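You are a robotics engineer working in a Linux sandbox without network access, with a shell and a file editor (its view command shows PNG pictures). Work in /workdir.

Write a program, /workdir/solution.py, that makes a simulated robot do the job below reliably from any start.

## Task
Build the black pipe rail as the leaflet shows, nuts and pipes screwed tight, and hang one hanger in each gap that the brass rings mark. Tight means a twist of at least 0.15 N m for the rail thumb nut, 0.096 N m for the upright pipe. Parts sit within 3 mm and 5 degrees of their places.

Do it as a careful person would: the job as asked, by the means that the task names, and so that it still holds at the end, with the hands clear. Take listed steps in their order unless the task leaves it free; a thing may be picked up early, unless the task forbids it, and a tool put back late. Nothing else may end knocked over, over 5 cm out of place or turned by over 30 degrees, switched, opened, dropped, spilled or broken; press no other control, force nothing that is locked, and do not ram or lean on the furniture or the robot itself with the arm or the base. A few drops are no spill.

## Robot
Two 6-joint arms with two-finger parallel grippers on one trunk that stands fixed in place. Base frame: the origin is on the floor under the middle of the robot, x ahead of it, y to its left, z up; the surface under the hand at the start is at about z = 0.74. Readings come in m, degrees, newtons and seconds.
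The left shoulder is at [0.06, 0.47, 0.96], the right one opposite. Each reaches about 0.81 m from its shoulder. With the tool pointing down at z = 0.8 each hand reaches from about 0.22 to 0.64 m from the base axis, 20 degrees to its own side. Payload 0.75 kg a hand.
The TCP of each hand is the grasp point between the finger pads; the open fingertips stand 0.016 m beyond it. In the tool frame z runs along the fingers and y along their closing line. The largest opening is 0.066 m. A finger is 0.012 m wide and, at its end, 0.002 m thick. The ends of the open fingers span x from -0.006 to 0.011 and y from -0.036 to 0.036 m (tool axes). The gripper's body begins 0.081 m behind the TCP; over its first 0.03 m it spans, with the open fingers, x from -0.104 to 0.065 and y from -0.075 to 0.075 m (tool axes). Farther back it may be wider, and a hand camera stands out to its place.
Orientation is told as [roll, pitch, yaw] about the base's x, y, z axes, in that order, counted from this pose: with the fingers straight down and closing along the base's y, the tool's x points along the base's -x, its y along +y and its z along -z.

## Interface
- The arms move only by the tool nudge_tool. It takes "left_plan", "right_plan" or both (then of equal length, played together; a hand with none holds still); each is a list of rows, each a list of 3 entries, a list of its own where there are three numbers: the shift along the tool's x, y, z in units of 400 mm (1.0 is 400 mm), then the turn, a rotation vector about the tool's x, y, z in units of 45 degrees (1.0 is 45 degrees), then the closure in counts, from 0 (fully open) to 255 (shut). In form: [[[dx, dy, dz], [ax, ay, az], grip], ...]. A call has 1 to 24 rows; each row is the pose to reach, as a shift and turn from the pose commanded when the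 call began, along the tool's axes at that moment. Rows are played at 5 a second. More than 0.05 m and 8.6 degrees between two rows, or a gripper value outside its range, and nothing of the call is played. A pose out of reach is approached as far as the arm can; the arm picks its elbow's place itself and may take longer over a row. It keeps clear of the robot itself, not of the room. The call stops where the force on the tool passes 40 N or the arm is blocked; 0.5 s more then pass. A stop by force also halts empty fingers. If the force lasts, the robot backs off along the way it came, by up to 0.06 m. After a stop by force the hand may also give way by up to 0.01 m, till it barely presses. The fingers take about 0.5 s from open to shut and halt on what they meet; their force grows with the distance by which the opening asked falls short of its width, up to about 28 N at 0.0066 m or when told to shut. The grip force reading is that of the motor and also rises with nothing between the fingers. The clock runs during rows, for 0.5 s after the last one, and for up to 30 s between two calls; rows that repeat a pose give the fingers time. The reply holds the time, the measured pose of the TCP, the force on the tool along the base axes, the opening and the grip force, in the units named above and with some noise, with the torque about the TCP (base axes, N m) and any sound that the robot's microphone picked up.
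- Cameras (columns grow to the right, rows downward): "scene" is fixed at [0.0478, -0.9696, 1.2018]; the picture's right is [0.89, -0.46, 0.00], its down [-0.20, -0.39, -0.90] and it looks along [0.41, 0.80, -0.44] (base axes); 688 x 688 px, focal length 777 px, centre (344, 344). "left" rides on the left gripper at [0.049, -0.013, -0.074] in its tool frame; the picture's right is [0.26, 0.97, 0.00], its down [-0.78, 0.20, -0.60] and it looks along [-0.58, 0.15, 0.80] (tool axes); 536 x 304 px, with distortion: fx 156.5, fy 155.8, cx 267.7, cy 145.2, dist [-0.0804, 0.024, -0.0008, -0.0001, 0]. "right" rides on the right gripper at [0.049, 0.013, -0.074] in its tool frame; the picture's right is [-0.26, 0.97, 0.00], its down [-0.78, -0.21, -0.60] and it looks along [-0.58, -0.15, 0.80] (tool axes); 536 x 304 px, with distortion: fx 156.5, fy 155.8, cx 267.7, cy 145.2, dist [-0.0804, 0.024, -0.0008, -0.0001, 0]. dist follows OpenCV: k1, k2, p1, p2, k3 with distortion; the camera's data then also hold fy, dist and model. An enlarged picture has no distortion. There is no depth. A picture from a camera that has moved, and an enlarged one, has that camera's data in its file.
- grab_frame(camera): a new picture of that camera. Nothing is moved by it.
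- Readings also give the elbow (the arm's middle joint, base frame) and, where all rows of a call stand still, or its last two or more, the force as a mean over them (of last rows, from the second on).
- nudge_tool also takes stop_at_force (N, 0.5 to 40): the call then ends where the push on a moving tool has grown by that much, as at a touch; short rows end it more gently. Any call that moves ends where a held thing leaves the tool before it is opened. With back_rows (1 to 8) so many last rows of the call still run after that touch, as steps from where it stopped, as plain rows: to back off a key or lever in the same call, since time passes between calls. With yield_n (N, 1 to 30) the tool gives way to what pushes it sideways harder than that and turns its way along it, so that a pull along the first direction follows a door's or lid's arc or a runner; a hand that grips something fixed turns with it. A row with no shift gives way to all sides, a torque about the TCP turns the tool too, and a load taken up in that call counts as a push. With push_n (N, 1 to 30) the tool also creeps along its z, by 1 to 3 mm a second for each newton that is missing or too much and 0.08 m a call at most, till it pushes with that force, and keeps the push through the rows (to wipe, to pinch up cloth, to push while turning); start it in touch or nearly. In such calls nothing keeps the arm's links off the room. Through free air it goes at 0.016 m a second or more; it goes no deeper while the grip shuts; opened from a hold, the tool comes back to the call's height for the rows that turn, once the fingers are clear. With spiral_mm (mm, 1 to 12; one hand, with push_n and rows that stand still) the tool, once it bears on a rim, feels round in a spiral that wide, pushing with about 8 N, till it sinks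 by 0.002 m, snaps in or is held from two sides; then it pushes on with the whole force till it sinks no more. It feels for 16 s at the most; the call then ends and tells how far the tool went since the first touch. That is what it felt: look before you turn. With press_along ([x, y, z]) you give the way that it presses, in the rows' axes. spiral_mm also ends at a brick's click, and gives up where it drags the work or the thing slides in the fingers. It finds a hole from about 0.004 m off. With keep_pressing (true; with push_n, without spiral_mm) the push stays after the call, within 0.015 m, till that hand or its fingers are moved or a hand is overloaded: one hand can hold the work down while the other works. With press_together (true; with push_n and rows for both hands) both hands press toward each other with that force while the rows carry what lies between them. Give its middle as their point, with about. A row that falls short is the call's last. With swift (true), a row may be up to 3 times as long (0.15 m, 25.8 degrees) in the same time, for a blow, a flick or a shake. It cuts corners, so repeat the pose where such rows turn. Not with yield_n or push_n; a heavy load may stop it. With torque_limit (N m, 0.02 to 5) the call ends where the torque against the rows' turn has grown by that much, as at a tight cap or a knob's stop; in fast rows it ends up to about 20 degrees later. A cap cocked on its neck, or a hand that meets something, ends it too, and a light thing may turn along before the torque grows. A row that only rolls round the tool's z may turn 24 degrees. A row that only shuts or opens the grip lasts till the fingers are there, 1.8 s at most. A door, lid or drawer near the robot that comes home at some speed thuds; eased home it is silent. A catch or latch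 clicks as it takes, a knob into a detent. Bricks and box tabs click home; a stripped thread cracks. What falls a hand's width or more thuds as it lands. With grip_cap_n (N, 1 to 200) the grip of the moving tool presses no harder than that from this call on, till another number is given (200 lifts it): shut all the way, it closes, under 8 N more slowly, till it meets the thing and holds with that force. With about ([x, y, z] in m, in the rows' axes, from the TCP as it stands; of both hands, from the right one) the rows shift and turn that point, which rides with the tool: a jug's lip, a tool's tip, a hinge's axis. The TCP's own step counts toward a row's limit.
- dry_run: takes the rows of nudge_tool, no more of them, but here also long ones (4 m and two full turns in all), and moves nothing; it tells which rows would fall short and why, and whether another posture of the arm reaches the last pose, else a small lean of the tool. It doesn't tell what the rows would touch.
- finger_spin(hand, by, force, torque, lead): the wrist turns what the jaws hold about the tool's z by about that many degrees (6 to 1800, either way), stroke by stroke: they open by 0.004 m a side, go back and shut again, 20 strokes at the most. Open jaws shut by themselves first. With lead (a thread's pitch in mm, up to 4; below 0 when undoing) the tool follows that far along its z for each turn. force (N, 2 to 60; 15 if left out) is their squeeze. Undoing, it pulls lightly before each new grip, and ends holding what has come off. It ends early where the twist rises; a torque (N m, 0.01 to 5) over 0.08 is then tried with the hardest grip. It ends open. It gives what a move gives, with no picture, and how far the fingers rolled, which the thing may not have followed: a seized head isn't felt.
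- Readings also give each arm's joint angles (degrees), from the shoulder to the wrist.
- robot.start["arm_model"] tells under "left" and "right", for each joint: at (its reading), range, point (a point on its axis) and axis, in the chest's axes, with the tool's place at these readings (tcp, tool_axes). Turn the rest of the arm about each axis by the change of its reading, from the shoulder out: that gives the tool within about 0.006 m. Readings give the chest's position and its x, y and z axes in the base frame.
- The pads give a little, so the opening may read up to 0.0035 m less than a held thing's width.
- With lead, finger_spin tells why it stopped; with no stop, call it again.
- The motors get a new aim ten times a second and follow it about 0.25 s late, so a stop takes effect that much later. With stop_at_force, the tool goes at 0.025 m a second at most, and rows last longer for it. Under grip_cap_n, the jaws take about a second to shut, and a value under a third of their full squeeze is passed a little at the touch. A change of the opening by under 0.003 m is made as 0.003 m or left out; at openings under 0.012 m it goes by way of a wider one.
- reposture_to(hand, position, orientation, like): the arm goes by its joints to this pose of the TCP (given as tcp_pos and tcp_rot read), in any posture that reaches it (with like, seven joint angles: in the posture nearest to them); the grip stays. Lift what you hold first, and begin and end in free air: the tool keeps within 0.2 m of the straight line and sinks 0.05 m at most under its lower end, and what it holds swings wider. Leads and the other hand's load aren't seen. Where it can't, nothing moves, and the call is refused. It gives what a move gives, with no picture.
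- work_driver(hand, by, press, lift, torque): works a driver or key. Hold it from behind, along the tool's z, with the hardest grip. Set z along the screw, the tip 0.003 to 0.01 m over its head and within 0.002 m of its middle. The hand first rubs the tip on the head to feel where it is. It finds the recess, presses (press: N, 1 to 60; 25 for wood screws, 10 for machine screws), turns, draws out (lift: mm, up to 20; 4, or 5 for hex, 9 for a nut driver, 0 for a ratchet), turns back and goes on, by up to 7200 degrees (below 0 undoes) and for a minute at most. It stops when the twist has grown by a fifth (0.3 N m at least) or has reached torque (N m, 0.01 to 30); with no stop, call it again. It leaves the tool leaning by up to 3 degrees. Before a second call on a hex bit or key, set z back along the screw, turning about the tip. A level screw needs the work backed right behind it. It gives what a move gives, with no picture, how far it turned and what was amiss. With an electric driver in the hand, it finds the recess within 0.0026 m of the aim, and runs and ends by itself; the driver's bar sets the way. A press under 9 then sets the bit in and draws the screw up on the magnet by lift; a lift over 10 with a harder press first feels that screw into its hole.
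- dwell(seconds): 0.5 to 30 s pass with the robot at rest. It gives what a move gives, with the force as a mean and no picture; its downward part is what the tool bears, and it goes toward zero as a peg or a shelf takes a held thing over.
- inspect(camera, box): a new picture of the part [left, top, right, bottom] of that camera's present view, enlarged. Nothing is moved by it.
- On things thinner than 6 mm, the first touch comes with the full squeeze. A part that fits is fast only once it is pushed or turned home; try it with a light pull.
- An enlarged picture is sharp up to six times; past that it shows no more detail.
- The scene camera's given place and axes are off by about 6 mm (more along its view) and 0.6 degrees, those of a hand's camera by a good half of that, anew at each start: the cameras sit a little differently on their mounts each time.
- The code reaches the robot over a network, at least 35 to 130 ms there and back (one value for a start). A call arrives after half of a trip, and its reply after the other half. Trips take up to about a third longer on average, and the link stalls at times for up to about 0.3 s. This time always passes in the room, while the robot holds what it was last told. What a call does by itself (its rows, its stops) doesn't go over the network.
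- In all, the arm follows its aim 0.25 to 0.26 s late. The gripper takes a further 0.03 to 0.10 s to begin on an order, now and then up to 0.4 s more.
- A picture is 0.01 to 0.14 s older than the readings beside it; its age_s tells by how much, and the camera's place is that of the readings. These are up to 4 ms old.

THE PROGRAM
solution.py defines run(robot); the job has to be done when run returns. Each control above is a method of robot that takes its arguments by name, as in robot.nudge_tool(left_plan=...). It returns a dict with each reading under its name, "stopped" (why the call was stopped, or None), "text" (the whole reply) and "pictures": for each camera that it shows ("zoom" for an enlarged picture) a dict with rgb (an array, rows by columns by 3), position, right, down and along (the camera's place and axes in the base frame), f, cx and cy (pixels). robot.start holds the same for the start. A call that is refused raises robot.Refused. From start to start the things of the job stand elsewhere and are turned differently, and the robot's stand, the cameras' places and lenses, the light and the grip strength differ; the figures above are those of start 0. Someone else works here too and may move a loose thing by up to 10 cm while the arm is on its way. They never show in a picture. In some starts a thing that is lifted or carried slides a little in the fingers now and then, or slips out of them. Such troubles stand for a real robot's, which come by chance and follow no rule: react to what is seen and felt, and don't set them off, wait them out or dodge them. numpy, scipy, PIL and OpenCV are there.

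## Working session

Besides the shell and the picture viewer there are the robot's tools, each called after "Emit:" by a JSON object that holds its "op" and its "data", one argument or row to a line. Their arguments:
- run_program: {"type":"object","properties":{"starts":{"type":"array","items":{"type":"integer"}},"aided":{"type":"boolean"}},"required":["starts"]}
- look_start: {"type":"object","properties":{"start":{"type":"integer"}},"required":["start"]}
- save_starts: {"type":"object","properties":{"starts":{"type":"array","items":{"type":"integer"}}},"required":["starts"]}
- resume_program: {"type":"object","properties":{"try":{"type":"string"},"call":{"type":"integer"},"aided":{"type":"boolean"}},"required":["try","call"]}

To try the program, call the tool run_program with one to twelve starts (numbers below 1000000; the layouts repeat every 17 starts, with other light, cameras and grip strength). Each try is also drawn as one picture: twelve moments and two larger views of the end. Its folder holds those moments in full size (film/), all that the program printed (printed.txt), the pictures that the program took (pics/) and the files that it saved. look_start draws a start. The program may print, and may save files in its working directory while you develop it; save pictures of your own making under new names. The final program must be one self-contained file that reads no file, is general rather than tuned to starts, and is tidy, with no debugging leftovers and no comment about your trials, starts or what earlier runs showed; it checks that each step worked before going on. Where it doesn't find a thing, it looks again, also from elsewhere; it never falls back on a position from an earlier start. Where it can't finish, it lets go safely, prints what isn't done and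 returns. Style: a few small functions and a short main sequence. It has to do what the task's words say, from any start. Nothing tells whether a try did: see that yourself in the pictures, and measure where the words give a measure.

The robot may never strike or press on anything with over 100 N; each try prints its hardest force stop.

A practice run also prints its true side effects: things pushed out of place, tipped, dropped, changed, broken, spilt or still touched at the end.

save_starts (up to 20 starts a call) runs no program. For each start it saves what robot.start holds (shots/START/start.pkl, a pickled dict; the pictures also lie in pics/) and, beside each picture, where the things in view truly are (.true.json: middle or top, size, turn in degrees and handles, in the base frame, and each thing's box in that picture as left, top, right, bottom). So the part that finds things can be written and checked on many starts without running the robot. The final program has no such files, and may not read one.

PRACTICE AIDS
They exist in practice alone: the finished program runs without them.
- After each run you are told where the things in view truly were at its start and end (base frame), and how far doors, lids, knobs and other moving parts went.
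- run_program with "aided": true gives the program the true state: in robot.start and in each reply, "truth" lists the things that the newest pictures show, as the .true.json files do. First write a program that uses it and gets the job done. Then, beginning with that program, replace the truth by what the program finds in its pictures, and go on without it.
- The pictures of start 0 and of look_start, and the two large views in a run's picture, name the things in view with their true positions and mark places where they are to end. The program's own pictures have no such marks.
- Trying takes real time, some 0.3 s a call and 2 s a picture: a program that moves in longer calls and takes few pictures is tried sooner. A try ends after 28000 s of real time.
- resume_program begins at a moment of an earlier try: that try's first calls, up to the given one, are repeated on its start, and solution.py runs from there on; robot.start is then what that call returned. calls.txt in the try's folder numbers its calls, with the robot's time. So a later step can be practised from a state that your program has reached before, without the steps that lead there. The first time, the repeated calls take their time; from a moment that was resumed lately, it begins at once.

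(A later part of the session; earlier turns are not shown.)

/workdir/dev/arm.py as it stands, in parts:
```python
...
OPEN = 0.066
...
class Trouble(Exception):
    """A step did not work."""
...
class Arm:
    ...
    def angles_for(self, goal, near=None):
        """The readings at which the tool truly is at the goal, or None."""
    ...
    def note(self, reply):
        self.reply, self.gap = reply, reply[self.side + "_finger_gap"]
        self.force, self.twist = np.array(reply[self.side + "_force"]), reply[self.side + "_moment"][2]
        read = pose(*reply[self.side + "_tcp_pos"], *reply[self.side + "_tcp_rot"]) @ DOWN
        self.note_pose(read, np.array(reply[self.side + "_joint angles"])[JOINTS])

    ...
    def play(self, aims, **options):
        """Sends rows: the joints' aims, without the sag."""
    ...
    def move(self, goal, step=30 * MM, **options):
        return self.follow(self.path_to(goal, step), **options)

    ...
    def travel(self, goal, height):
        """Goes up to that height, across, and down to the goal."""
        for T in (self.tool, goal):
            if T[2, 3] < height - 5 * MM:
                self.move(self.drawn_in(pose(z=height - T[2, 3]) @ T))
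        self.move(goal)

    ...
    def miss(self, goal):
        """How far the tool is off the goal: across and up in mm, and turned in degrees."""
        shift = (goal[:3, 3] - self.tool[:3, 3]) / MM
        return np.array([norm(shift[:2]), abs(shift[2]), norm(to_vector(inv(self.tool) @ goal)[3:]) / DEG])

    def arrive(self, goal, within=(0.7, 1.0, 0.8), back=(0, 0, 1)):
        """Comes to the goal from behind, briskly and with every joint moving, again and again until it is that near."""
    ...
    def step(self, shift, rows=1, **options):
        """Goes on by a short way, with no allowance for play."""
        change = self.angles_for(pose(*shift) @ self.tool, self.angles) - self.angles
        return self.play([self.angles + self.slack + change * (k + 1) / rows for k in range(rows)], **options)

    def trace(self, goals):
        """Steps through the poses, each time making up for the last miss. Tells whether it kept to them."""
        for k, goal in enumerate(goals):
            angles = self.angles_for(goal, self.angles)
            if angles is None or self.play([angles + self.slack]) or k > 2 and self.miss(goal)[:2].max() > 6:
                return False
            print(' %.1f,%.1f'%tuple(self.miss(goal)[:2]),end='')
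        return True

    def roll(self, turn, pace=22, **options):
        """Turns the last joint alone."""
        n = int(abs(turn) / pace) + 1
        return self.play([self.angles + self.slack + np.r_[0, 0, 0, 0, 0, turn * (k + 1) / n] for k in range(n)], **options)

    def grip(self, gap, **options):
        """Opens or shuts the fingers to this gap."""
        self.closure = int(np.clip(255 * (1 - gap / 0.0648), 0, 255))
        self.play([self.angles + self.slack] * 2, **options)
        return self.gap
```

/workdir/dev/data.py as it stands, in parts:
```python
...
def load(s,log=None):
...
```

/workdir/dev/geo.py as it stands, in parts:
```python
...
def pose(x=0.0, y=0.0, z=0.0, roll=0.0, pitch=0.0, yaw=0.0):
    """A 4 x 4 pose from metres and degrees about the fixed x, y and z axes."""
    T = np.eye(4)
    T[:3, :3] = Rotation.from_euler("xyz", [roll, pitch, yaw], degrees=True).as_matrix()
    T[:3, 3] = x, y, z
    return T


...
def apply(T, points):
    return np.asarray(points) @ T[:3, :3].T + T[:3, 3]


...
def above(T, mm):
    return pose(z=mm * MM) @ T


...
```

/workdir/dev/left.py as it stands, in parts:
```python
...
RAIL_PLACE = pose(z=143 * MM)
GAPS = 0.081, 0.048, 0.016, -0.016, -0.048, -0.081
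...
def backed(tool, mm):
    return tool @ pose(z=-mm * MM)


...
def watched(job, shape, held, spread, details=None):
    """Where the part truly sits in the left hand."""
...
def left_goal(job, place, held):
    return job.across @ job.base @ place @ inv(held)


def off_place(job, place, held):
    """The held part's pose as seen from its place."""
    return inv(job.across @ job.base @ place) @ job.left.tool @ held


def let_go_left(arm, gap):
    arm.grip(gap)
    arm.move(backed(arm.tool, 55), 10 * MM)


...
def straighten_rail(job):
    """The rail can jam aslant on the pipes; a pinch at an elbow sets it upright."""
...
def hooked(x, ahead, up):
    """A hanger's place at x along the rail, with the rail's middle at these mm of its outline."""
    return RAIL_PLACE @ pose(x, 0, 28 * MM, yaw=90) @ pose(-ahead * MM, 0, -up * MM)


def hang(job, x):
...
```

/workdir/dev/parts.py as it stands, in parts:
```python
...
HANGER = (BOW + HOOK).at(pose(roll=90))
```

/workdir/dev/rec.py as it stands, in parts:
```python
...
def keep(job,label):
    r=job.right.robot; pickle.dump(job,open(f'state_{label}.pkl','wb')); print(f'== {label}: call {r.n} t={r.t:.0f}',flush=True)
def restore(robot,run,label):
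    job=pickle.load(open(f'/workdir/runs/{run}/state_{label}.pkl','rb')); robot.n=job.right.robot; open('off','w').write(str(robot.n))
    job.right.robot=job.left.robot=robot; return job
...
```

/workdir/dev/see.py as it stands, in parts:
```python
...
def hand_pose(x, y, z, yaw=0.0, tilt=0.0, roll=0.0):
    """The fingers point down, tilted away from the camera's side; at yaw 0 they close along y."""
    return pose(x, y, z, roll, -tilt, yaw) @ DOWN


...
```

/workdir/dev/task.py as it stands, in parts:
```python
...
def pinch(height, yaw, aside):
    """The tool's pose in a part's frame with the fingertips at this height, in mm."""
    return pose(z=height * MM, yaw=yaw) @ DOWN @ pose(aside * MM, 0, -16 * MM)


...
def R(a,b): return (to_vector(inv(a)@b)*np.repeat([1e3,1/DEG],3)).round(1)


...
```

```bash
cd /workdir; cat dev/drag.py dev/task.py
```

```text
from see import *

# ---------------------------------------------------------------- sliding the base to where both arms reach it

STUDS = np.array([(x, y, 0) for x in (-POST, POST) for y in (-STUD, STUD)])


def turned(vectors, yaw):
    c, s = np.cos(yaw * DEG), np.sin(yaw * DEG)
    return np.stack([vectors[..., 0] * c - vectors[..., 1] * s, vectors[..., 0] * s + vectors[..., 1] * c], -1)


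def overreach(places, right, left):
    """By how many metres the arms would have to overreach with the base at these places: rows of x, y and yaw."""
    yaw = (places[:, 2] + 90) % 180 - 90

    def point(*offset):
        return places[:, :2] + turned(np.array(offset), yaw)
    over = [norm(point(x, 0) - right.pivots[0, :2], axis=1) - 0.54 for x in (POST, -POST)]
    over += [norm(point(x, 0.213) - left.pivots[0, :2], axis=1) - 0.55 for x in (0.081, -0.081)]
    return np.maximum(over + [0.26 - point(-POST, 0)[:, 0], (abs(yaw - 10) - 15) * 0.003], 0).sum(0)


def trailed(places, studs, pulls):
    """Where the base comes to lie when these studs are moved by the pulls."""
    lever = turned(STUDS[studs], places[:, 2])
    swing = lever[:, 0] * pulls[:, 1] - lever[:, 1] * pulls[:, 0]
    yaw = places[:, 2] + swing / (0.145 ** 2 + POST ** 2 + STUD ** 2) / DEG
    return np.c_[places[:, :2] + lever + pulls - turned(STUDS[studs], yaw), yaw]


def plan_slide(obstacles, base, right, left):
    """Pulls, each a stud and its shift, that bring the base within reach of both arms and brush few things on the way."""
    brushed = np.array([box_sums(obstacles, 0.34, 0.14, yaw) + 0.1 * box_sums(obstacles, 0.37, 0.17, yaw)
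                        for yaw in range(0, 180, 4)], np.float32)

    def toll(places):
        i, j = np.clip((places[:, :2] - AREA[0, 0]) / CELL + 0.5, 0, np.array(obstacles.shape) - 1).astype(int).T
        return 1 + 3e4 * brushed[np.round(places[:, 2] / 4).astype(int) % 45, i, j]
    moves = np.array([(stud, *turned(np.array([0.016, 0]), way)) for stud in range(4) for way in range(0, 360, 30)])
    places, spent, plans = np.array([[*base[:2, 3], yaw_of(base)]]), np.zeros(1), np.zeros((1, 0), int)
    best = (np.inf, [])
    for _ in range(40):
        total = spent + 2e4 * overreach(places, right, left) + 5 * toll(places)
        best = min(best, (total.min(), list(plans[total.argmin()])))
        kept = np.argsort(total)[:2500]
        before, move = np.repeat(kept, len(moves)), np.tile(np.arange(len(moves)), len(kept))
        studs = moves[move, 0].astype(int)
        places = trailed(places[before], studs, moves[move, 1:])
        stretch = norm(places[:, :2] + turned(STUDS[studs], places[:, 2]) - right.pivots[0, :2], axis=1)
        last = moves[plans[before, -1]] if plans.size else moves[move] - (1, 0, 0)
        change = np.where(last[:, 0] == studs, 100 * norm(last - moves[move], axis=1), 25)
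        spent = spent[before] + toll(places) + change + 1e4 * (stretch > 0.655)
        order = np.argsort(spent)
        cells = np.round(np.c_[places / (0.008, 0.008, 4), studs][order]) @ (1, 1e3, 1e6, 1e9)
        kept = order[np.unique(cells, return_index=True)[1]]
        places, spent, plans = places[kept], spent[kept], np.c_[plans[before[kept]], move[kept]]
    return moves[best[1]]


def pull_stud(arm, start, shifts):
    """Takes the stud that stands at start and moves it by the shifts; the soft arm sinks as it pushes, so it aims higher then."""
    points = start + np.cumsum(np.pad(shifts, ((1, 0), (0, 1))), axis=0)
    stretch = norm(points[:, :2] - arm.pivots[0, :2], axis=1).max()
    tilt = np.arcsin(np.clip((stretch - 0.53) / 0.21, 0, 0.6)) / DEG
    points[1:, 2] += 5 * MM * unit(shifts) @ unit(start[:2] - arm.pivots[0, :2])
    holds = [hand_pose(x, y, z + 13 * MM, arm.heading(start), tilt) @ pose(-3 * MM, 0, -10 * MM) for x, y, z in points]
    arm.grip(0.04)
    arm.travel(pose(z=0.04) @ holds[0], 0.96)
    arm.arrive(holds[0], (2, 2, 3))
    if 3 * MM < arm.grip(0) < 8 * MM:
        arm.follow([arm.angles_for(hold, arm.angles) for hold in holds[1:]]); print('  pulled',((arm.tool-holds[-1])[:3,3]*1e3).round(),arm.reply['right_force'],round(tilt))
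    arm.grip(0.04)
    arm.move(arm.drawn_in(pose(z=0.04) @ arm.tool))
    arm.grip(OPEN)
from drag import *

# ---------------------------------------------------------------- taking and placing

SAFE = 0.97
PLATFORM = np.array([(0.19, y, z) for y in np.arange(-0.7, 0.7, 0.01) for z in (0.78, 0.83)])
Grip = namedtuple("Grip", "height aside width opening yaws")
ROUND = range(0, 360, 15)
GRIPS = {"nut": Grip(14, -2.5, 23, 36, ROUND), "collar": Grip(12, -2.5, 24.5, 38, ROUND),
         "flange": Grip(7, -2.5, 27.5, 44, (90, 270)), "pipe": Grip(120, -2.5, 16.5, 36, ROUND),
         "brace": Grip(0, 10, 43.5, 60, (0, 180))}


def pinch(height, yaw, aside):
    """The tool's pose in a part's frame with the fingertips at this height, in mm."""
    return pose(z=height * MM, yaw=yaw) @ DOWN @ pose(aside * MM, 0, -16 * MM)


class Job:
    """The two arms and what is known of the work: the base's pose, what is built on it, and the loose parts."""

    def __init__(self, robot):
        self.right, self.left = Arm(robot, "right"), Arm(robot, "left")
        self.base, self.built, self.things = None, BASE, []

    def obstacles(self, but=None):
        loose = [apply(T, LOOKS[name].shape.points()) for name, T in self.things if T is not but]
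        return np.concatenate(loose + [apply(self.base, self.built.points()), PLATFORM])

    def post(self, end):
        return self.base @ pose(end * POST, 0, SEAT)


def clearance(tool, gap, points):
    return (fingers(gap) + PALM + CAMERA).distance(apply(inv(tool), points))


def best_of(arm, tools, gap, points):
    """The index of the tool's pose that is within reach, clear of the points, and turns the wrist least."""
    def merit(tool):
        angles = arm.angles_for(tool)
        if angles is None or arm.angles_for(above(tool, 40)) is None:
            return -np.inf
        return min(clearance(tool, gap, points), 0.012) - 2e-5 * abs(angles[5])
    return int(np.argmax([merit(tool) for tool in tools]))


def in_hand(arm, name, held):
    """Where the part truly sits in the hand."""
    if abs(arm.gap / MM - GRIPS[name].width) > 3:
        raise Trouble(f"the {name} is not in the hand")
    T, share = sight(arm, LOOKS[name].shape, arm.tool @ held, 3, turns=np.arange(-4, 4.1, 0.5), spread=(2, 2, 1, 0.5, 0.5, 2),
                     pivot=arm.tool @ pose(z=12 * MM, roll=90))
    d=R(arm.tool @ held,T); (abs(d).max()>.8 or share<.6) and print('  inhand',name,d,'%.2f'%share,arm.gap)
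    return inv(arm.tool) @ T


def take(job, name, T):
    """Picks up the part that was seen at T. Gives its pose in the hand."""
    arm, grip, look = job.right, GRIPS[name], LOOKS[name]
    points = job.obstacles(but=T)
    job.things = [thing for thing in job.things if thing[1] is not T]
    pinches = [pinch(grip.height, yaw, grip.aside) for yaw in grip.yaws]
    hand = pinches[best_of(arm, [level(T) @ hand for hand in pinches], grip.opening * MM, points)]
    arm.grip(grip.opening * MM)
    arm.travel(above(level(T) @ hand, 45), SAFE)
    T, share = sight(arm, look.shape, T, turns=(-4, 0, 4) if name == "flange" else (0,), spread=(5, 5, 3, 2, 2, 4))
    if share < 0.55:
        raise Trouble(f"the {name} is no longer where it was")
    arm.arrive(above(level(T) @ hand, 25 * (name == "pipe")), (1, 1, 1))
    if name == "pipe":
        arm.step((0, 0, -25 * MM), rows=2)
    arm.grip(0)
    held = inv(arm.tool) @ T
    print('take',name,(T[:3,3]*1e3).round(1),'%.2f'%share,'miss',arm.miss(level(T)@hand),'clear %.3f'%clearance(arm.tool,grip.opening*MM,points))
    arm.move(above(arm.tool, 40), 10 * MM)
    if abs(arm.gap / MM - grip.width) > 3:
        raise Trouble(f"the {name} is not in the hand")
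    return held


def lower(arm, way, stride=3, push=7):
    """Goes down by that many mm, or until the hand pushes on something. Gives how many mm it fell short."""
    goal, free, asked = arm.tool[2, 3] / MM - way, arm.force[2], 0
    left = way
    while left > 0.3 and arm.force[2] - free < push and asked - (way - left) < push:
        step = min(stride, left + 1)
        arm.step((0, 0, -step * MM))
        asked, left = asked + step, arm.tool[2, 3] / MM - goal
    print('  lower %.1f left %.1f'%(way,left),arm.force)
    return left


def let_go(arm, name):
    arm.grip(GRIPS[name].opening * MM)
    arm.move(arm.drawn_in(above(arm.tool, 45)), 15 * MM)


def park(job, name, T, spot):
    """Sets a part that lies in the base's way down on the base."""
    arm, held = job.right, take(job, name, T)
    places = [job.base @ pose(*spot, SEAT, yaw=yaw) for yaw in ROUND]
    place = places[best_of(arm, [T @ inv(held) for T in places], 0.04, job.obstacles())]
    arm.travel(above(place, 8) @ inv(held), SAFE)
    lower(arm, (arm.tool @ held)[2, 3] / MM - place[2, 3] / MM + 2)
    job.things.append((name, arm.tool @ held))
    let_go(arm, name)


def swept(base, plan):
    """The base's poses along the plan."""
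    places = [np.array([[*base[:2, 3], yaw_of(base)]])]
    for pull in plan:
        places.append(trailed(places[-1], pull[:1].astype(int), pull[None, 1:]))
    return [pose(x, y, base[2, 3], yaw=yaw) for x, y, yaw in np.concatenate(places)]


def aboard(base, T, margin=0.0):
    return beyond_box(apply(inv(base), T[:3, 3]), 0.34, 0.14) < margin


def slide_base(job):
    """Pulls the base by its studs until both arms reach it; small parts in its way ride on it."""
    arm, spots = job.right, [(x, y) for y in (-0.03, 0.03) for x in (0, -0.05, 0.05)]
    pictures, job.things = survey(arm, job.base)
    obstacles = clutter(pictures, job.base)
    for name, T in job.things:
        if LOOKS[name].cue is brass and T[2, 3] < job.base[2, 3] - 0.01:
            obstacles[norm(cells_in(T), axis=-1) < 0.018] *= 0.1
    for _ in range(16):
        plan = plan_slide(obstacles, job.base, arm, job.left)
        if overreach(np.array([[*job.base[:2, 3], yaw_of(job.base)]]), arm, job.left)[0] < 0.008 or not len(plan):
            return
        run = plan[np.cumsum(plan[:, 0] != plan[0, 0]) == 0][:6]
        path = swept(job.base, run)
        print('plan',''.join(str(int(m[0])) for m in plan),'from',job.base[:2,3].round(3),round(yaw_of(job.base)),'next',path[-1][:2,3].round(3),round(yaw_of(path[-1])))
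        for name, T in list(job.things):
            if LOOKS[name].cue is brass and not aboard(job.base, T) and any(aboard(base, T, 0.025) for base in path):
                park(job, name, T, spots.pop(0))
        pull_stud(arm, apply(job.base, STUDS[int(run[0, 0])]), run[:, 1:])
        before, job.base = job.base, find_base(arm, path[-1])
        job.things = [(name, job.base @ inv(before) @ T if aboard(before, T) else T) for name, T in job.things]
        obstacles[beyond_box(cells_in(job.base), 0.34, 0.14) < 0] = 0


# ---------------------------------------------------------------- building with the right hand

def fetch(job, name):
    """Finds a loose part of that name and picks it up. Gives its pose in the hand."""
    for _ in range(5):
        loose = [T for thing, T in job.things if thing == name]
        if not loose:
            job.things = survey(job.right, job.base)[1]
            continue
        try:
            return take(job, name, max(loose, key=lambda T: T[1, 3]))
        except Trouble as trouble:
            print('  trouble',trouble)
            let_go(job.right, name)
            job.things = []
    raise Trouble(f"no {name} could be picked up")


def R(a,b): return (to_vector(inv(a)@b)*np.repeat([1e3,1/DEG],3)).round(1)


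def sight_post(job, end, load=Shape()):
    """Learns the base's pose anew from the end at which the right hand is."""
    points = job.built.points()
    points = points[(end or -np.sign(job.right.tool[:3, 0] @ job.base[:3, 0])) * points[:, 0] > 0.08]
    T, share = sight(job.right, job.built, job.base, spread=(5, 5, 1.5, 0.2, 0.2, 1), details=[points], load=load)
    print('  post',R(job.base,T),'%.2f'%share)
    if share < 0.45:
        raise Trouble("the base is not where it was")
    job.base = level(T)


def height(job, held, place):
    """How many mm the held part is above its place."""
    return (inv(job.base @ place) @ job.right.tool @ held)[2, 3] / MM


def enter(job, name, held, end, place, rim):
    """Brings the held part over the rim that is so many mm above its place, and some way past it. Gives its pose in the hand."""
    arm, shape = job.right, LOOKS[name].shape
    for _ in range(5):
        arm.travel(arm.drawn_in(above(job.base @ place, rim + 25) @ inv(held) @ pose(-0.04, 0.04)), SAFE)
        held = in_hand(arm, name, held)
        sight_post(job, end, shape.at(held))
        arm.arrive(above(job.base @ place, rim + 1) @ inv(held))
        print('  at',R(job.base@place,arm.tool@held))
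        if lower(arm, 8) > 3:
            print('  at',R(job.base@place,arm.tool@held))
            arm.play([arm.angles + arm.slack] * 2, push_n=8, spiral_mm=4)
            print('  spiral',R(job.base@place,arm.tool@held),arm.force)
        held = in_hand(arm, name, held)
        if height(job, held, place) < rim - 3.5:
            return held
        arm.move(above(arm.tool, 25))
    raise Trouble(f"the {name} does not go in")


def put(job, name, end, place, yaws, rim, lowest=-2):
    """Fetches a part and lowers it over the rim, down to that many mm above its place or onto what stops it. Gives its pose."""
    arm, held = job.right, fetch(job, name)
    places = [place @ pose(yaw=yaw) for yaw in yaws]
    tools = [above(job.base @ T, max(lowest, 0)) @ inv(held) for T in places]
    place = places[best_of(arm, tools, GRIPS[name].opening * MM, job.obstacles())]
    held = enter(job, name, held, end, place, rim)
    if height(job, held, place) > lowest + 30:
        arm.move(above(job.base @ place, lowest + 6) @ inv(held), 8 * MM, stop_at_force=20)
        print('  at',R(job.base@place,arm.tool@held),arm.force)
    if arm.force[2] < 8:
        lower(arm, height(job, held, place) - lowest)
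    print('  at',R(job.base@place,arm.tool@held))
    return arm.tool @ held


def check(job, name, place):
    T, share = sight(job.right, LOOKS[name].shape, job.base @ place, 4)
    print(name,R(job.base@place,T),'%.2f'%share)
    job.built += LOOKS[name].shape.at(place)


def fit_flange(job, end):
    place = pose(end * POST, 0, SEAT)
    put(job, "flange", end, place, (0, 180), 21)
    let_go(job.right, "flange")
    check(job, "flange", place)


def regrip(arm, name, T):
    """Lets go of the part at T, turns back above it, and takes it anew on the wrist's axis. Gives its pose."""
    grip = GRIPS[name]
    arm.grip(grip.opening * MM)
    arm.move(above(arm.tool, 22))
    arm.roll(-165 - arm.angles[5], torque_limit=0.4)
    T, share = sight(arm, LOOKS[name].shape, T, 4, spread=(1, 1, 2, 0.5, 0.5, 0.1))
    if share < 0.5:
        raise Trouble(f"the {name} is not where it was left")
    goal = pose(*T[:3, 3], yaw=yaw_of(arm.tool @ DOWN)) @ pinch(grip.height + 1, 0, 0)
    arm.arrive(goal, (0.9, 1.1, 1))
    print('  regrip %.2f'%share,arm.miss(goal).round(1),end='')
    if abs(arm.grip(0) / MM - grip.width) > 3:
        raise Trouble(f"the fingers missed the {name}")
    return T


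def wring(arm):
    """Turns on in small steps until the slipping fingers walk off. Gives the second highest twist."""
    start, twists = arm.tool[:2, 3], []
    while len(twists) < 2 or len(twists) < 8 and norm(arm.tool[:2, 3] - start) < 2 * MM:
        arm.roll(6)
        twists.append(arm.twist)
    print(twists,end='')
    return sorted(twists)[-2]


def screw(job, name, T, seat, torque):
    """Turns the part at T in, stroke by stroke, until it takes well over that torque."""
    arm, running, peaks = job.right, [], [0]
    for _ in range(20):
        T = regrip(arm, name, T)
        arm.step((0, 0, -1 * MM))
        if peaks[-1] > 0.04 or arm.roll(290, 13, torque_limit=0.06):
            peaks.append(wring(arm) - np.median(running or [0.12]))
        else:
            running.append(arm.twist)
        print(R(job.base@seat,T)[:3],'J6 %.0f'%arm.angles[5],arm.twist,'%.2f'%peaks[-1])
        if sum(peak > 1.3 * torque for peak in peaks) > 1 or sum(peak > torque for peak in peaks) > 3:
            return let_go(arm, name)
    raise Trouble(f"the {name} does not get tight")


def fit_nut(job, end, side):
    place = pose(end * POST, side * STUD, SEAT + 5 * MM)
    screw(job, "nut", put(job, "nut", end, place, ROUND, 16), place, 0.15)
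    check(job, "nut", place)


def fit_pipe(job, end):
    place = pose(end * POST, 0, SEAT + 6 * MM)
    screw(job, "pipe", put(job, "pipe", end, place, ROUND, 11), place, 0.096)
    check(job, "pipe", place)


def fit_collar(job, end):
    place = pose(end * POST, 0, SEAT + 17 * MM)
    put(job, "collar", end, place, ROUND, 139, 41)
    job.right.grip(GRIPS["collar"].opening * MM)
    job.right.move(above(job.right.tool, 110), 15 * MM)
    check(job, "collar", place)


def fit_brace(job):
    place = pose(z=SEAT + 37 * MM)
    put(job, "brace", 0, place, (0, 180), 119)
    job.right.grip(GRIPS["brace"].opening * MM)
    job.right.move(above(job.right.tool, 150), 15 * MM)
    check(job, "brace", place)
```

```bash
cd /workdir; cat dev/left.py dev/rec.py dev/exp.py; cat runs/036_start119/out.txt | tail -60
```

```text
from task import *

# ---------------------------------------------------------------- the left hand's work, watched by the right camera

LOOKOUTS = [(0.38, 0.22, -90), (0.44, 0.30, -90), (0.34, 0.14, -90), (0.36, 0.24, 0), (0.46, 0.16, 0)]
RAIL_PLACE = pose(z=143 * MM)
GAPS = 0.081, 0.048, 0.016, -0.016, -0.048, -0.081
THROAT = [(-42, 61), (-36, 62), (-30, 63), (-24, 65), (-18, 67.5), (-13, 71), (-8, 75.3), (-4, 79.7), (-1, 84.5), (0, 89)]
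HIGH = 1.0


def backed(tool, mm):
    return tool @ pose(z=-mm * MM)


def find_rail(arm):
    for x, y, yaw in LOOKOUTS:
        arm.travel(hand_pose(x, y, 1.02, yaw, -5), 1.02)
        for guess in spots(arm.look(), LOOKS["rail"], (AREA[..., 0] > 0.24) & (AREA[..., 1] > 0)):
            T, share = sight(arm, RAIL, guess, 20, turns=(-2, 0, 2))
            print('rail',(T[:3,3]*1e3).round(1),'%.1f %.2f'%(yaw_of(T),share))
            if share > 0.45:
                return T
    raise Trouble("the rail is not to be seen")


def find_hanger(arm):
    """The first of the hangers that stand in the row."""
    for x, y, yaw in LOOKOUTS:
        arm.travel(hand_pose(x, y, 1.02, yaw, -5), 1.02)
        middle = pose(0.39, 0.15, TRAY, yaw=90)
        picture = arm.look(apply(middle, [(0.14 * i, 0.2 * j, 0) for i in (1, -1) for j in (1, -1)]))
        T, share = fit([picture], HANGER, search([picture], HANGER, middle, (160, 220, 0), range(-9, 10, 3), 1.5), 4)
        row = [fit([picture], HANGER, T @ pose(y=0.034 * k), 8, spread=(5, 3, 1, 1, 0.5, 1)) for k in range(5, -1, -1)]
        print('row',(T[:3,3]*1e3).round(1),'%.2f'%share,np.round([s for _,s in row],2)); SEEN(arm,picture,HANGER,T,share)
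        if share > 0.52:
            return next((other for other, share in row if share > 0.47), T)
    raise Trouble("no hanger is to be seen")


def take_left(arm, T, hand, width):
    """Closes in along the fingers, grips and lifts. Gives the part's pose in the hand."""
    arm.move(backed(T @ hand, 32), 10 * MM)
    if not arm.trace([backed(T @ hand, mm) for mm in (25, 18, 12, 6, 0)]):
        raise Trouble("the left hand is held up")
    arm.grip(0)
    held = inv(arm.tool) @ T
    arm.move(above(arm.tool, 40), 8 * MM); print('  lifted',arm.gap,arm.force)
    if abs(arm.gap / MM - width) > 3:
        raise Trouble("the left hand is empty")
    return held


def fetch_rail(job):
    arm, T = job.left, find_rail(job.left)
    hand = pose(0.018, 0, 0.028, roll=-55) @ DOWN @ pose(z=-7 * MM)
    arm.grip(0.027)
    arm.travel(backed(level(T) @ hand, 45), HIGH)
    T0=T
    T, share = sight(arm, RAIL, T, 8, spread=(2, 3, 3, 1, 0.5, 1)); print('  near',R(T0,T),'%.2f'%share)
    if share < 0.4:
        raise Trouble("the rail is no longer where it was")
    return take_left(arm, T, hand, 16.5)


def fetch_hanger(job):
    arm, T = job.left, find_hanger(job.left)
    hands = [hand_pose(-3 * MM, 0, 56 * MM, 180, tilt) @ pose(-3 * MM, 0, -16 * MM) for tilt in (54, 48, 42)]
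    hand = next((hand for hand in hands if arm.angles_for(T @ hand @ pose(yaw=-4)) is not None), hands[-1])
    arm.grip(0.018)
    for aside, span, spread in (pose(0.02, 0.06, 0.03), 8, (5, 2, 2, 1, 0.5, 1)), (pose(), 3, (0.5, 2, 1, 1, 0.3, 1)):
        arm.travel(backed(T @ aside @ hand, 45), 0.85 + 3 * aside[2, 3])
        T0=T
        T, share = sight(arm, HANGER, T, span, spread=spread); print('  side',R(T0,T),'%.2f'%share)
        if share < 0.4:
            raise Trouble("the hanger is no longer where it was")
    return take_left(arm, T, hand, 4.5)


def ends_of(shape, lowest):
    points = shape.points()
    return [points[(end * points[:, 0] > 0.08) & (points[:, 2] > lowest)] for end in (1, -1)]


def watch_from(job, x, azimuth, tilt, details):
    """Aims the right camera at the rail's place, x along it, and learns the base's pose from there."""
    view = job.base @ hand_pose(0, 0, 0, azimuth, tilt)
    eye = apply(job.base, (x, 0, 0.157)) - 0.26 * view[:3, :3] @ unit(np.array([-0.18, 0, 1]))
    view[:3, 3] += eye - (view @ job.right.mount)[:3, 3]
    job.right.travel(view, HIGH)
    T, share = sight(job.right, job.built, job.base, 8, details, spread=(3, 3, 2, 0.02, 0.02, 0.5))
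    print('  watch',R(job.base,T),'%.2f'%share)
    if share < 0.4:
        raise Trouble("the base is not where it was")
    job.base = level(T)


def watched(job, shape, held, spread, details=None):
    """Where the part truly sits in the left hand."""
    job.left.settle()
    hand = inv(job.across) @ job.left.tool
    screen = (fingers(job.left.gap).at(hand) + job.built.at(job.base)).at(inv(job.right.tool))
    T, share = sight(job.right, shape, hand @ held, 8, details, screen, turns=np.arange(-8, 9), spread=spread,
                     pivot=hand @ pose(z=10 * MM, roll=90))
    print('  watched',R(hand@held,T),'%.2f'%share,'at',R(job.base,T))
    if share < 0.4:
        raise Trouble("the part is not in the left hand")
    return inv(hand) @ T


def left_goal(job, place, held):
    return job.across @ job.base @ place @ inv(held)


def off_place(job, place, held):
    """The held part's pose as seen from its place."""
    return inv(job.across @ job.base @ place) @ job.left.tool @ held


def let_go_left(arm, gap):
    arm.grip(gap)
    arm.move(backed(arm.tool, 55), 10 * MM)


def fit_rail(job):
    arm, held = job.left, fetch_rail(job)
    view = (3, 3, 2, 1, 3, 3), ends_of(RAIL, -1)
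    watch_from(job, 0, 80, 25, ends_of(job.built, 0.1))
    for _ in range(4):
        arm.travel(left_goal(job, above(RAIL_PLACE, 38), held), HIGH)
        held = watched(job, RAIL, held, *view)
        arm.arrive(left_goal(job, above(RAIL_PLACE, 19), held), (0.8, 2.5, 0.4))
        held = watched(job, RAIL, held, *view)
        lower(arm, off_place(job, RAIL_PLACE, held)[2, 3] / MM - 1, push=10)
        held = watched(job, RAIL, held, *view)
        if apply(off_place(job, RAIL_PLACE, held), [(POST, 0, 0), (-POST, 0, 0)])[:, 2].max() < 6 * MM:
            let_go_left(arm, 0.05)
            job.built += RAIL.at(RAIL_PLACE)
            return
        arm.move(above(arm.tool, 25), 8 * MM)
    raise Trouble("the rail does not go onto the pipes")


def straighten_rail(job):
    """The rail can jam aslant on the pipes; a pinch at an elbow sets it upright."""
    arm = job.right
    for _ in range(4):
        watch_from(job, 0, 80, 25, ends_of(job.built, 0.03))
        T, share = sight(arm, RAIL, job.base @ RAIL_PLACE, 4, ends_of(RAIL, -1), spread=(1, 1, 2, 8, 1, 0.5))
        off = to_vector(inv(job.base @ RAIL_PLACE) @ T); print('rail sits',R(job.base@RAIL_PLACE,T),'%.2f'%share)
        if share > 0.4 and abs(off[2]) < 2.5 * MM and abs(off[3]) < 3 * DEG:
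            return
        hold = job.base @ pose(-0.119) @ RAIL_PLACE @ pinch(21, 0, -3)
        arm.grip(0.05)
        arm.travel(above(hold, 30), HIGH)
        arm.arrive(hold)
        arm.grip(0)
        arm.grip(OPEN)
        arm.move(above(arm.tool, 50))
    raise Trouble("the rail does not stand upright")


def hooked(x, ahead, up):
    """A hanger's place at x along the rail, with the rail's middle at these mm of its outline."""
    return RAIL_PLACE @ pose(x, 0, 28 * MM, yaw=90) @ pose(-ahead * MM, 0, -up * MM)


def hang(job, x):
    arm, held, spread = job.left, fetch_hanger(job), (4, 4, 1, 1, 1, 4)
    points = job.built.points()
    watch_from(job, x, 40, 50, [points[(points[:, 2] > 0.1) & (points[:, 0] > x - 0.05)]])
    path = [hooked(x + rail[0] * MM / 5, *rail) for rail in THROAT]
    for _ in range(4):
        arm.travel(left_goal(job, hooked(x - 0.012, -54, 57), held), 0.96)
        held = watched(job, HANGER, held, spread)
        arm.trace([left_goal(job, place, held) for place in path[:4]])
        held = watched(job, HANGER, held, spread)
        arm.trace([left_goal(job, place, held) for place in path[4:]])
        held = watched(job, HANGER, held, spread)
        if norm(apply(inv(off_place(job, RAIL_PLACE, held)), (x, 0, 28 * MM))[::2] - (0, 0.088)) < 5 * MM:
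            break
        arm.trace([left_goal(job, place, held) for place in path[-3::-1]])
    else:
        raise Trouble("the hanger does not go over the rail")
    let_go_left(arm, 0.018)
    arm.robot.dwell(seconds=2)
    T, share = sight(job.right, HANGER, job.base @ hooked(x, 0, 91), 8, load=job.built.at(inv(job.right.tool) @ job.base))
    print('hung',R(job.base@hooked(x,0,91),T),'%.2f'%share)
    if share < 0.4:
        raise Trouble("the hanger does not hang")
    job.built += Shape(solids=HANGER.at(inv(job.base) @ T).solids)
"""dev helper: wraps the robot, keeps a log of calls in log.pkl, fit pictures in fits/, and job states for resuming"""
import pickle, os, cv2, numpy as np
from dbg import draw
class Rec:
    def __init__(s,robot):
        s._r=robot; s.log=[]; s.start=robot.start; s.Refused=robot.Refused; s.tag=None; s.n=0; s.t=0; s.note=''
        s._add('start',{},robot.start); os.makedirs('fits',exist_ok=True); s.fits=open('fits.txt','w')
    def _add(s,name,kw,r):
        e={k:v for k,v in r.items() if k not in('pictures','truth')}
        if s.tag is not None or name=='start': e['pictures']={c:dict(p) for c,p in r.get('pictures',{}).items()}
        s.log.append((name,kw,e,s.tag)); s.t=r.get('time',s.t)
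        odd=[l for l in r.get('text','').split('\n') if l and not l.startswith(("left","right","chest","time","stops so"))]
        if name!='inspect' and name!='start' and odd: print('  !',s.n,' '.join(odd).replace('; the commanded pose is now the measured one','').replace('stopped in row','row').replace(' (right hand): the torque grew by the amount asked',' T')[:200])
    def seen(s,picture,shape,T,share,k=0):
        im=draw(picture,[(shape,T)],'%d %.2f'%(s.n+k,share),sc=1); cv2.imwrite('fits/%d.jpg'%(s.n+k),im[...,::-1])
        print(s.n+k,len(shape.edges),(T[:3,3]*1e3).round(1),'%.2f'%share,file=s.fits,flush=True)
    def __getattr__(s,name):
        if name.startswith('_'): raise AttributeError(name)
        f=getattr(s._r,name)
        def g(**kw):
            r=f(**kw); s.n+=1; s._add(name,kw,r); return r
        return g
    def save(s): pickle.dump(s.log,open('log.pkl','wb'))
    def __reduce__(s): return (int,(s.n,))
def keep(job,label):
    r=job.right.robot; pickle.dump(job,open(f'state_{label}.pkl','wb')); print(f'== {label}: call {r.n} t={r.t:.0f}',flush=True)
def restore(robot,run,label):
    job=pickle.load(open(f'/workdir/runs/{run}/state_{label}.pkl','rb')); robot.n=job.right.robot; open('off','w').write(str(robot.n))
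    job.right.robot=job.left.robot=robot; return job
def rebuilt(job,brace=True):
    from task import BASE,FLANGE,NUT,PIPE,COLLAR,BRACE,pose,POST,STUD,SEAT,MM
    S=BASE
    for e in(1,-1): S=S+FLANGE.at(pose(e*POST,0,SEAT))+NUT.at(pose(e*POST,STUD,SEAT+5*MM))+NUT.at(pose(e*POST,-STUD,SEAT+5*MM))+PIPE.at(pose(e*POST,0,SEAT+6*MM))+COLLAR.at(pose(e*POST,0,SEAT+17*MM))
    job.built=S+BRACE.at(pose(z=SEAT+37*MM))
"""dev helpers for aided experiments"""
from arm import *
from dbg import draw, sheet, U, pickle, fit_dims
from rec import Rec
import traceback
ERR={0:[-0.1,-0.01,0.15,0.04,0.39,-0.93,0.82,1.7,4.65,-0.07,0.54,0],4:[-0.43,0.41,-0.22,-0.3,1.4,-0.29,0.34,1.83,-3.7,0.15,-0.11,0],13:[1.74,0.49,-0.43,-4.36,0.04,3.27,-2.98,-1.5,-1.64,0.18,0.13,0]}
def start_no():
    import os; return int(os.getcwd().split('start')[-1].split('_')[0])
def known(a):
    e=np.array(ERR[start_no()],float); e[6:]/=U; a.errors=e
def truth(r,n): return [pose(*t['centre'][:2],t['foot_top_z'][0],yaw=t['yaw']) for t in r['truth'] if t['name']==n]
def wrap(f):
    def run(robot):
        import contextlib
        robot=Rec(robot)
        with open('out.txt','w',buffering=1) as o, contextlib.redirect_stdout(o):
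            try: f(robot)
            except Exception as e: print('EXC',' < '.join(f'{f.name}:{f.lineno}' for f in traceback.extract_tb(e.__traceback__)[:0:-1]),repr(e))
        robot.save(); print(open('out.txt').read().strip().split('\n')[-1][:200])
    return run
def shot(pic,items,name):
    cv2.imwrite(f'dbg_{name}.png',draw(pic,items,name,sc=1)[...,::-1])
def find(a,shape,guess,span=8,turns=(0,),spread=(5,5,3,.5,.5,3),name=None,pts=None):
    p=a.look(apply(guess,shape.edges[:,0]) if pts is None else pts,span*MM)
    T=search([p],shape,guess,(span,span,0),turns); T,s=refine([p],shape,T,spread)
    print('find',name,to_vector(inv(guess)@T)*U,'%.2f'%s)
    if name: shot(p,[(shape,T)],name)
    return T
def upright(T): return pose(*T[:3,3],yaw=yaw_of(T))
def say(a,t=""): print(t,(a.tool[:3,3]*1e3).round(1),"F",a.reply[a.side+"_force"],"M",a.reply[a.side+"_moment"],"gap",a.gap,a.reply["stopped"],[l for l in a.reply["text"].split("\n") if not l.startswith(("left","right","chest","time","stopped"))] or "")
def scene(robot,P,size):
    z=robot.start['pictures']['scene']; d=P-z['position']; Z=d@z['along']; x,y=z['cx']+z['f']*(d@z['right'])/Z,z['cy']+z['f']*(d@z['down'])/Z; h=z['f']*size/2/Z
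    robot.inspect(camera='scene',box=[int(max(x-h,0)),int(max(y-h,0)),int(min(x+h,688)),int(min(y+h,688))])
def hold(z,yaw=0,x=-0.0025): return pose(z=z*MM,yaw=yaw)@DOWN@pose(x,0,-0.016)
def pick(a,shape,T,G,gap,name,turns=(0,)):
    a.grip(gap); a.move(pose(z=0.1)@T@G); a.move(pose(z=0.035)@T@G)
    T=upright(find(a,shape,T,name=name,turns=turns,spread=(5,5,2,.3,.3,3)))
    a.arrive(T@G,(1,1,1)); print('miss',a.miss(T@G)); a.grip(0); say(a,'grip')
    H=inv(a.tool)@T; a.move(pose(z=0.05)@a.tool,10*MM)
    return inhand(a,shape,H,name+'h')
def inhand(a,shape,H,name):
    T=a.tool@H; p=a.look(apply(T,shape.edges[:,0]),4*MM); T,s=refine([p],shape,a.tool@H,(2,2,1,2,2,2)); shot(p,[(shape,T)],name)
    print('inhand',to_vector(inv(a.tool@H)@T)*U,'%.2f'%s); return inv(a.tool)@T
def show_plan(O,path,name='plan'):
    from see import AREA,CELL
    im=np.repeat(255-120*O[...,None],3,2).astype(np.uint8).copy()
    for k,T in enumerate(path):
        c=(apply(T,[(.17,.07,0),(-.17,.07,0),(-.17,-.07,0),(.17,-.07,0)])[:,:2]-AREA[0,0])/CELL
        if k%3==0 or k==len(path)-1: cv2.polylines(im,[c[:,::-1].astype(np.int32)],True,(255,0,0) if k==len(path)-1 else (0,0,255) if k==0 else (0,180,0),1)
    im=im[::-1,::-1][:,160:480].copy()
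    if name: cv2.imwrite(f'dbg_{name}.png',im[...,::-1])
    return im
rail [375.9 278.7 742.6] -16.0 0.61
  near [ 1.7 -1.  -0.3 -0.1 -0.1  0.1] 0.55
 2.9,1.0 2.0,0.0 0.5,0.2 0.8,0.6 1.7,0.7  lifted 0.016 [  7.7  -1.1 -10.4]
  watch [-0.1 -0.3 -0.6  0.   0.  -0.3] 0.74
  watched [ 0.2  1.1  0.7 -0.5 -0.  -0.2] 0.79 at [ -2.6  -3.1 179.7  -0.7   0.4  -0.2]
  watched [-0.1  0.1 -0.1 -0.9  0.1 -0.1] 0.79 at [  0.6  -0.4 162.8  -0.8   0.1   0.1]
  lower 18.8 left -1.0 [ 1.6 -6.3  0.7]
  watched [-0.4  1.   0.7  1.2  0.2 -0.3] 0.81 at [  0.7   0.3 143.4   0.1   0.4   0.2]
  watch [ 0.7  0.4 -0.7  0.   0.   0. ] 0.68
rail sits [ 0.2 -0.3  0.5  0.2  0.2  0.1] 0.81
== rail: call 1664 t=2327
row [360.9 143.1 745.5] 0.92 [0.1  0.13 0.31 0.62 0.71 0.88]
  side [ 2.3 -0.9  0.1 -0.2 -0.1  0.1] 0.60
  side [-3.  -1.  -0.3  0.2 -0.   0.2] 0.60
 1.1,0.2 1.3,0.7 0.3,0.1 1.0,0.5 0.2,0.2  lifted 0.0042 [ 3.7 -2.1 -6.7]
  watch [0.5 0.2 0.3 0.  0.  0.1] 0.80
  watched [ 2.3 -0.7 -1.  -0.3 -0.  -0.2] 0.70 at [ 70.6  53.1 117.7  -1.3  -0.   89.6]
 3.5,6.6 0.2,0.3 0.4,0.4 1.5,0.3  watched [-0.3  0.1 -0.  -0.1  0.2 -0.2] 0.79 at [ 78.7  23.6 106.   -0.7  -0.7  89.8]
 1.2,1.0 0.4,0.1 0.6,0.2 1.3,4.3 3.9,6.0  watched [-0.1  0.1  0.1  0.1 -0.1 -0.1] 0.84 at [76.9 -2.6 89.1 -0.5  0.2 89.6]
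 5.4,2.7 2.0,12.6 1.9,14.0  watched [ 0.9 -0.  -1.1 -0.  -6.1  0.1] 0.26 at [ 71.5  56.2 117.4   4.3  -4.5  90.2]
EXC watched:107 < hang:175 < run:10 Trouble('the part is not in the left hand')
```

```bash
cd /workdir; cat dev/showlog.py; python - <<'E'
import pickle,numpy as np
L=pickle.load(open('runs/036_start119/log.pkl','rb'))
off=int(open('runs/036_start119/off').read())
for k,(n,kw,e,t) in enumerate(L):
    if k+off>1690 and n=='nudge_tool' and 'left_plan' in kw:
        r=kw['left_plan'][-1]
        print(k+off,len(kw['left_plan']),(np.array(r[0])*400).round(1),(np.array(r[1])*45).round(1),np.array(e['left_tcp_pos'])*1000,e['left_joint angles'],e['left_force'],e['left_finger_gap'])
E
cat runs/036_start119/fits.txt | tail -12; cat dev/fs.py
```

```text
import pickle,sys,glob,numpy as np
run=glob.glob('/workdir/runs/'+sys.argv[1]+'*')[0]; a,b=int(sys.argv[2]),int(sys.argv[3]); side=sys.argv[4] if len(sys.argv)>4 else 'right'
L=pickle.load(open(run+'/log.pkl','rb')); off=int(open(run+'/off').read()) if glob.glob(run+'/off') else 0
for k,(n,kw,r,tag) in enumerate(L):
    if a<=k+off<=b and side+'_tcp_pos' in r:
        p=kw.get(side+'_plan'); e='%d rows '%len(p)+' '.join('%.1f'%(400*v) for v in p[-1][0]) if p else n
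        print(k+off,e,'|',*(np.array(r[side+'_tcp_pos'])*1e3).round(1),'F',*r[side+'_force'],'M',*r[side+'_moment'],'g',r[side+'_finger_gap'],(r['stopped'] or '')[:50])
1691 1 [20.6  1.3 13.2] [-0.3  0.1  0.4] [ 397.  -129.3  947.9] [60.1, 39.7, 0.0, 68.2, 6.2, 16.5, -15.3] [0.7, -1.1, 2.2] 0.0042
1694 1 [-0.6  3.2 14. ] [ 0.1  0.8 -0.9] [ 402.8 -136.8  932.8] [60.0, 43.1, 0.0, 64.0, 5.4, 18.9, -13.8] [-8.0, 12.6, -0.3] 0.0042
1695 1 [-9.3  4.7  3.6] [-0.2 -0.7 -0.1] [ 410.  -142.7  938.5] [59.7, 44.6, 0.0, 60.4, 5.9, 20.5, -13.9] [-9.3, 13.1, -1.3] 0.0042
1696 1 [-2.6  1.4  5.6] [-0.3 -0.1  0.5] [ 413.5 -147.9  937.7] [59.6, 46.2, 0.0, 57.8, 5.9, 21.4, -14.1] [-10.1, 13.4, 0.6] 0.0042
1697 1 [-1.5  1.8  6.1] [-0.3  0.1  0.2] [ 419.  -151.9  935.1] [59.6, 48.0, 0.0, 54.8, 3.8, 22.7, -13.0] [-9.3, 15.3, 0.4] 0.0042
1700 1 [-1.3 -0.1  5.9] [ 0.3  0.  -0.9] [ 420.7 -157.7  933.8] [59.6, 49.7, 0.0, 51.7, 4.7, 24.2, -13.1] [-10.5, 15.6, 0.1] 0.0042
1701 1 [0.9 2.  6.5] [-0.3 -0.  -0. ] [ 424.7 -161.4  929.4] [59.4, 51.4, 0.0, 49.2, 4.8, 24.9, -13.1] [-10.3, 16.9, 0.1] 0.0042
1702 1 [0.7 1.2 6.4] [-0.2  0.1  0. ] [ 428.7 -164.8  925.1] [59.3, 53.2, 0.0, 46.6, 4.9, 25.8, -13.1] [-12.4, 18.0, -0.1] 0.0042
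1703 1 [ 1.2 -0.   5.8] [-0.3 -0.   0.1] [ 430.4 -169.7  925. ] [59.6, 54.6, 0.0, 44.2, 3.0, 26.2, -11.3] [-12.8, 22.0, 2.3] 0.0042
1704 1 [6.4 0.6 6.8] [0.4 0.5 0. ] [ 430.1 -173.7  921.8] [59.6, 55.8, 0.0, 42.5, 4.0, 26.6, -12.3] [-15.3, 21.0, 4.8] 0.0042
1705 1 [9.2 2.6 5.7] [-0.2  0.6 -0.1] [ 430.6 -175.1  920.7] [59.7, 56.3, 0.0, 41.9, 3.8, 26.6, -12.3] [-12.3, 19.4, 7.2] 0.0042
1708 1 [ 2.2  3.3 -6. ] [-0.1  0.5 -0.3] [ 429.4 -173.6  917.9] [59.7, 55.8, 0.0, 43.4, 3.7, 25.5, -11.9] [7.6, -16.4, 5.1] 0.0042
1709 1 [ -0.5   3.  -10.5] [-0.1  0.8 -0.1] [ 426.2 -164.4  912.2] [59.5, 53.9, 0.0, 47.2, 4.7, 25.3, -12.8] [9.8, -20.4, 0.8] 0.0042
1710 1 [-11.4   1.8 -12.8] [-0.4 -0.9  0.2] [ 425.3 -159.1  915.2] [59.4, 52.5, 0.0, 48.9, 3.6, 25.8, -12.4] [12.1, -23.9, -1.6] 0.0042
1711 1 [-11.9  -0.7 -13.2] [-0.1 -1.7 -0.4] [ 431.  -150.7  930.3] [58.7, 49.9, 0.0, 51.7, 3.8, 24.6, -12.2] [10.5, -18.2, -1.6] 0.0042
1712 2 [-28.4   4.6 -19.5] [-0.3 -0.2  0. ] [ 431.6 -147.   955.7] [58.5, 48.1, 0.0, 49.7, 3.2, 29.1, -11.8] [0.3, 0.2, -5.5] 0.0042
1713 2 [ 13.8 -22.9 -29.2] [ 1.1 -1.6  0.7] [ 403.5 -129.5  970.3] [59.8, 38.9, 0.0, 65.3, 3.7, 19.9, -11.7] [10.1, -13.4, -1.1] 0.0042
1714 1 [36.2 -9.9 20.8] [0.8 2.3 0.5] [ 398.8 -126.   948.3] [60.0, 39.3, 0.0, 68.5, 4.9, 17.0, -13.3] [0.4, -2.4, 4.0] 0.0042
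1661 2048 [ 373.5 -208.2  759.7] 0.68
1662 2048 [ 373.5 -208.2  759.7] 0.68
1663 432 [ 373.8 -208.3  903.2] 0.81
1664 432 [ 373.8 -208.3  903.2] 0.81
1668 548 [360.9 143.1 745.5] 0.92
1673 548 [293.8 148.1 745.3] 0.60
1677 548 [294.6 145.  745. ] 0.60
1688 2048 [ 373.8 -207.8  760.1] 0.80
1693 548 [ 412.8 -128.4  877.7] 0.70
1699 548 [ 433.4 -151.1  866.1] 0.79
1707 548 [ 443.6 -175.3  849.2] 0.84
1716 548 [ 412.1 -125.3  877.4] 0.26
"""sheet of fit pictures: fs.py RUN n n n"""
import sys,glob,cv2,numpy as np,os
from dbg import sheet
ims=[]; run=None; W=int(os.environ.get('W',450))
for a in sys.argv[1:]:
    if '_' in a: run=glob.glob('/workdir/runs/'+a+'*')[0]; F=sorted(glob.glob(run+'/fits/*.jpg'),key=lambda f:int(os.path.basename(f)[:-4])); continue
    f=F[int(a)] if a[0]=='-' else glob.glob(run+'/pics/*%03d*.png'%int(a[1:]))[0] if a[0]=='p' else f'{run}/fits/{a}.jpg'
    im=cv2.imread(f)[...,::-1]; s=W/max(im.shape); ims.append(cv2.resize(im,None,fx=s,fy=s,interpolation=cv2.INTER_AREA))
if os.path.exists('/workdir/tmp/a.png'): os.remove('/workdir/tmp/a.png')
sheet(ims,min(len(ims),int(os.environ.get('C',3))))
```

```bash
cd /workdir; W=500 C=3 python dev/fs.py 036_start119 1699 1707 1716
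```

```text
(no output)
```

View /workdir/tmp/a.png

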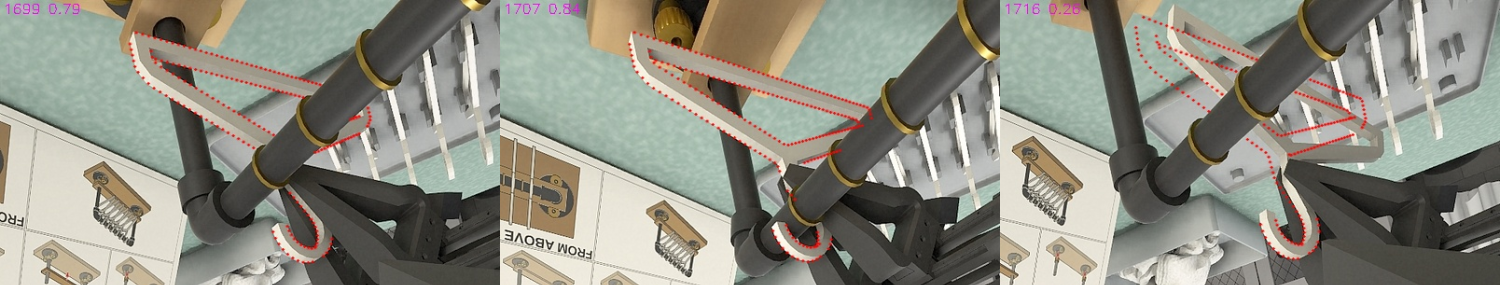

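```bash
cd /workdir; nproc; free -g | head -2; python - <<'E'
import re
s=open('dev/left.py').read()
s=s.replace("THROAT = [(-42, 61), (-36, 62), (-30, 63), (-24, 65), (-18, 67.5), (-13, 71), (-8, 75.3), (-4, 79.7), (-1, 84.5), (0, 89)]",
"THROAT = [(-42, 62), (-36, 63.5), (-30, 65), (-24, 67), (-19, 69.5), (-14, 72.5), (-9.5, 75.3), (-6, 78), (-3.5, 81), (-1.5, 84.5)]")
s=s.replace("hand_pose(-3 * MM, 0, 56 * MM, 180, tilt)","hand_pose(-1 * MM, 0, 45 * MM, 180, tilt)")
s=s.replace('''def let_go_left(arm, gap):
    arm.grip(gap)
    arm.move(backed(arm.tool, 55), 10 * MM)


''','')
s=s.replace("            let_go_left(arm, 0.05)\n","            arm.grip(0.05)\n            arm.move(backed(arm.tool, 55), 10 * MM)\n")
a=s.index("    for _ in range(4):\n        arm.travel(left_goal(job, hooked(x - 0.012"); b=s.index("    arm.robot.dwell(seconds=2)")
s=s[:a]+'''    for _ in range(4):
        arm.travel(left_goal(job, hooked(x - 0.012, -54, 58), held), 0.96)
        for places in path[:4], path[4:]:
            held = watched(job, HANGER, held, spread)
            arm.trace([left_goal(job, place, held) for place in places])
        held = watched(job, HANGER, held, spread)
        ahead, aside, up = apply(inv(off_place(job, RAIL_PLACE, held)), (x, 0, 28 * MM)) / MM
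        if ahead > -6 and up > 77 and abs(aside) < 8:
            break
        arm.trace([left_goal(job, place, held) for place in path[-3::-1]])
    else:
        raise Trouble("the hanger does not go over the rail")
    arm.grip(0.018)
    arm.move(pose(*0.055 * job.base[:3, 1]) @ arm.tool, 10 * MM)
'''+s[b:]
open('dev/left.py','w').write(s)
s=open('dev/arm.py').read()
a=s.index("    def trace(self"); b=s.index("    def roll(self")
s=s[:a]+'''    def trace(self, goals):
        """Steps through the poses, each time making up for the last miss. Tells whether it kept to them."""
        for goal in goals:
            for _ in range(4):
                angles = self.angles_for(goal, self.angles)
                if angles is None or self.play([angles + self.slack]):
                    return False
                print(' %.1f,%.1f'%tuple(self.miss(goal)[:2]),end='')
                if self.miss(goal)[:2].max() < 1.8:
                    break
            print(';',end='')
            if self.miss(goal)[:2].max() > 5:
                return False
        return True

'''+s[b:]
open('dev/arm.py','w').write(s)
E
cat > solution.py <<'E'
import sys; sys.path.insert(0,'/workdir/dev')
from exp import wrap, say
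from rec import keep, restore, rebuilt
from left import *
@wrap
def run(robot):
    job=restore(robot,'036_start119','rail'); job.right.note(robot.start); job.left.note(robot.start)
    for x in GAPS:
        hang(job,x); keep(job,'h%d'%(x*1e3))
    straighten_rail(job)
    a=job.right; hold = job.base @ pose(-0.119) @ RAIL_PLACE @ pinch(21, 0, -3); a.grip(.05); a.travel(above(hold,30),1); a.arrive(hold); a.grip(0)
    for k in range(5): a.step(job.base[:3,1]*.002)
    print(R(hold,a.tool)); a.grip(OPEN); a.move(above(a.tool,50))
    straighten_rail(job); keep(job,'end')
E
```

```text
2
               total        used        free      shared  buff/cache   available
Mem:               3           0           3           0           0           3
```

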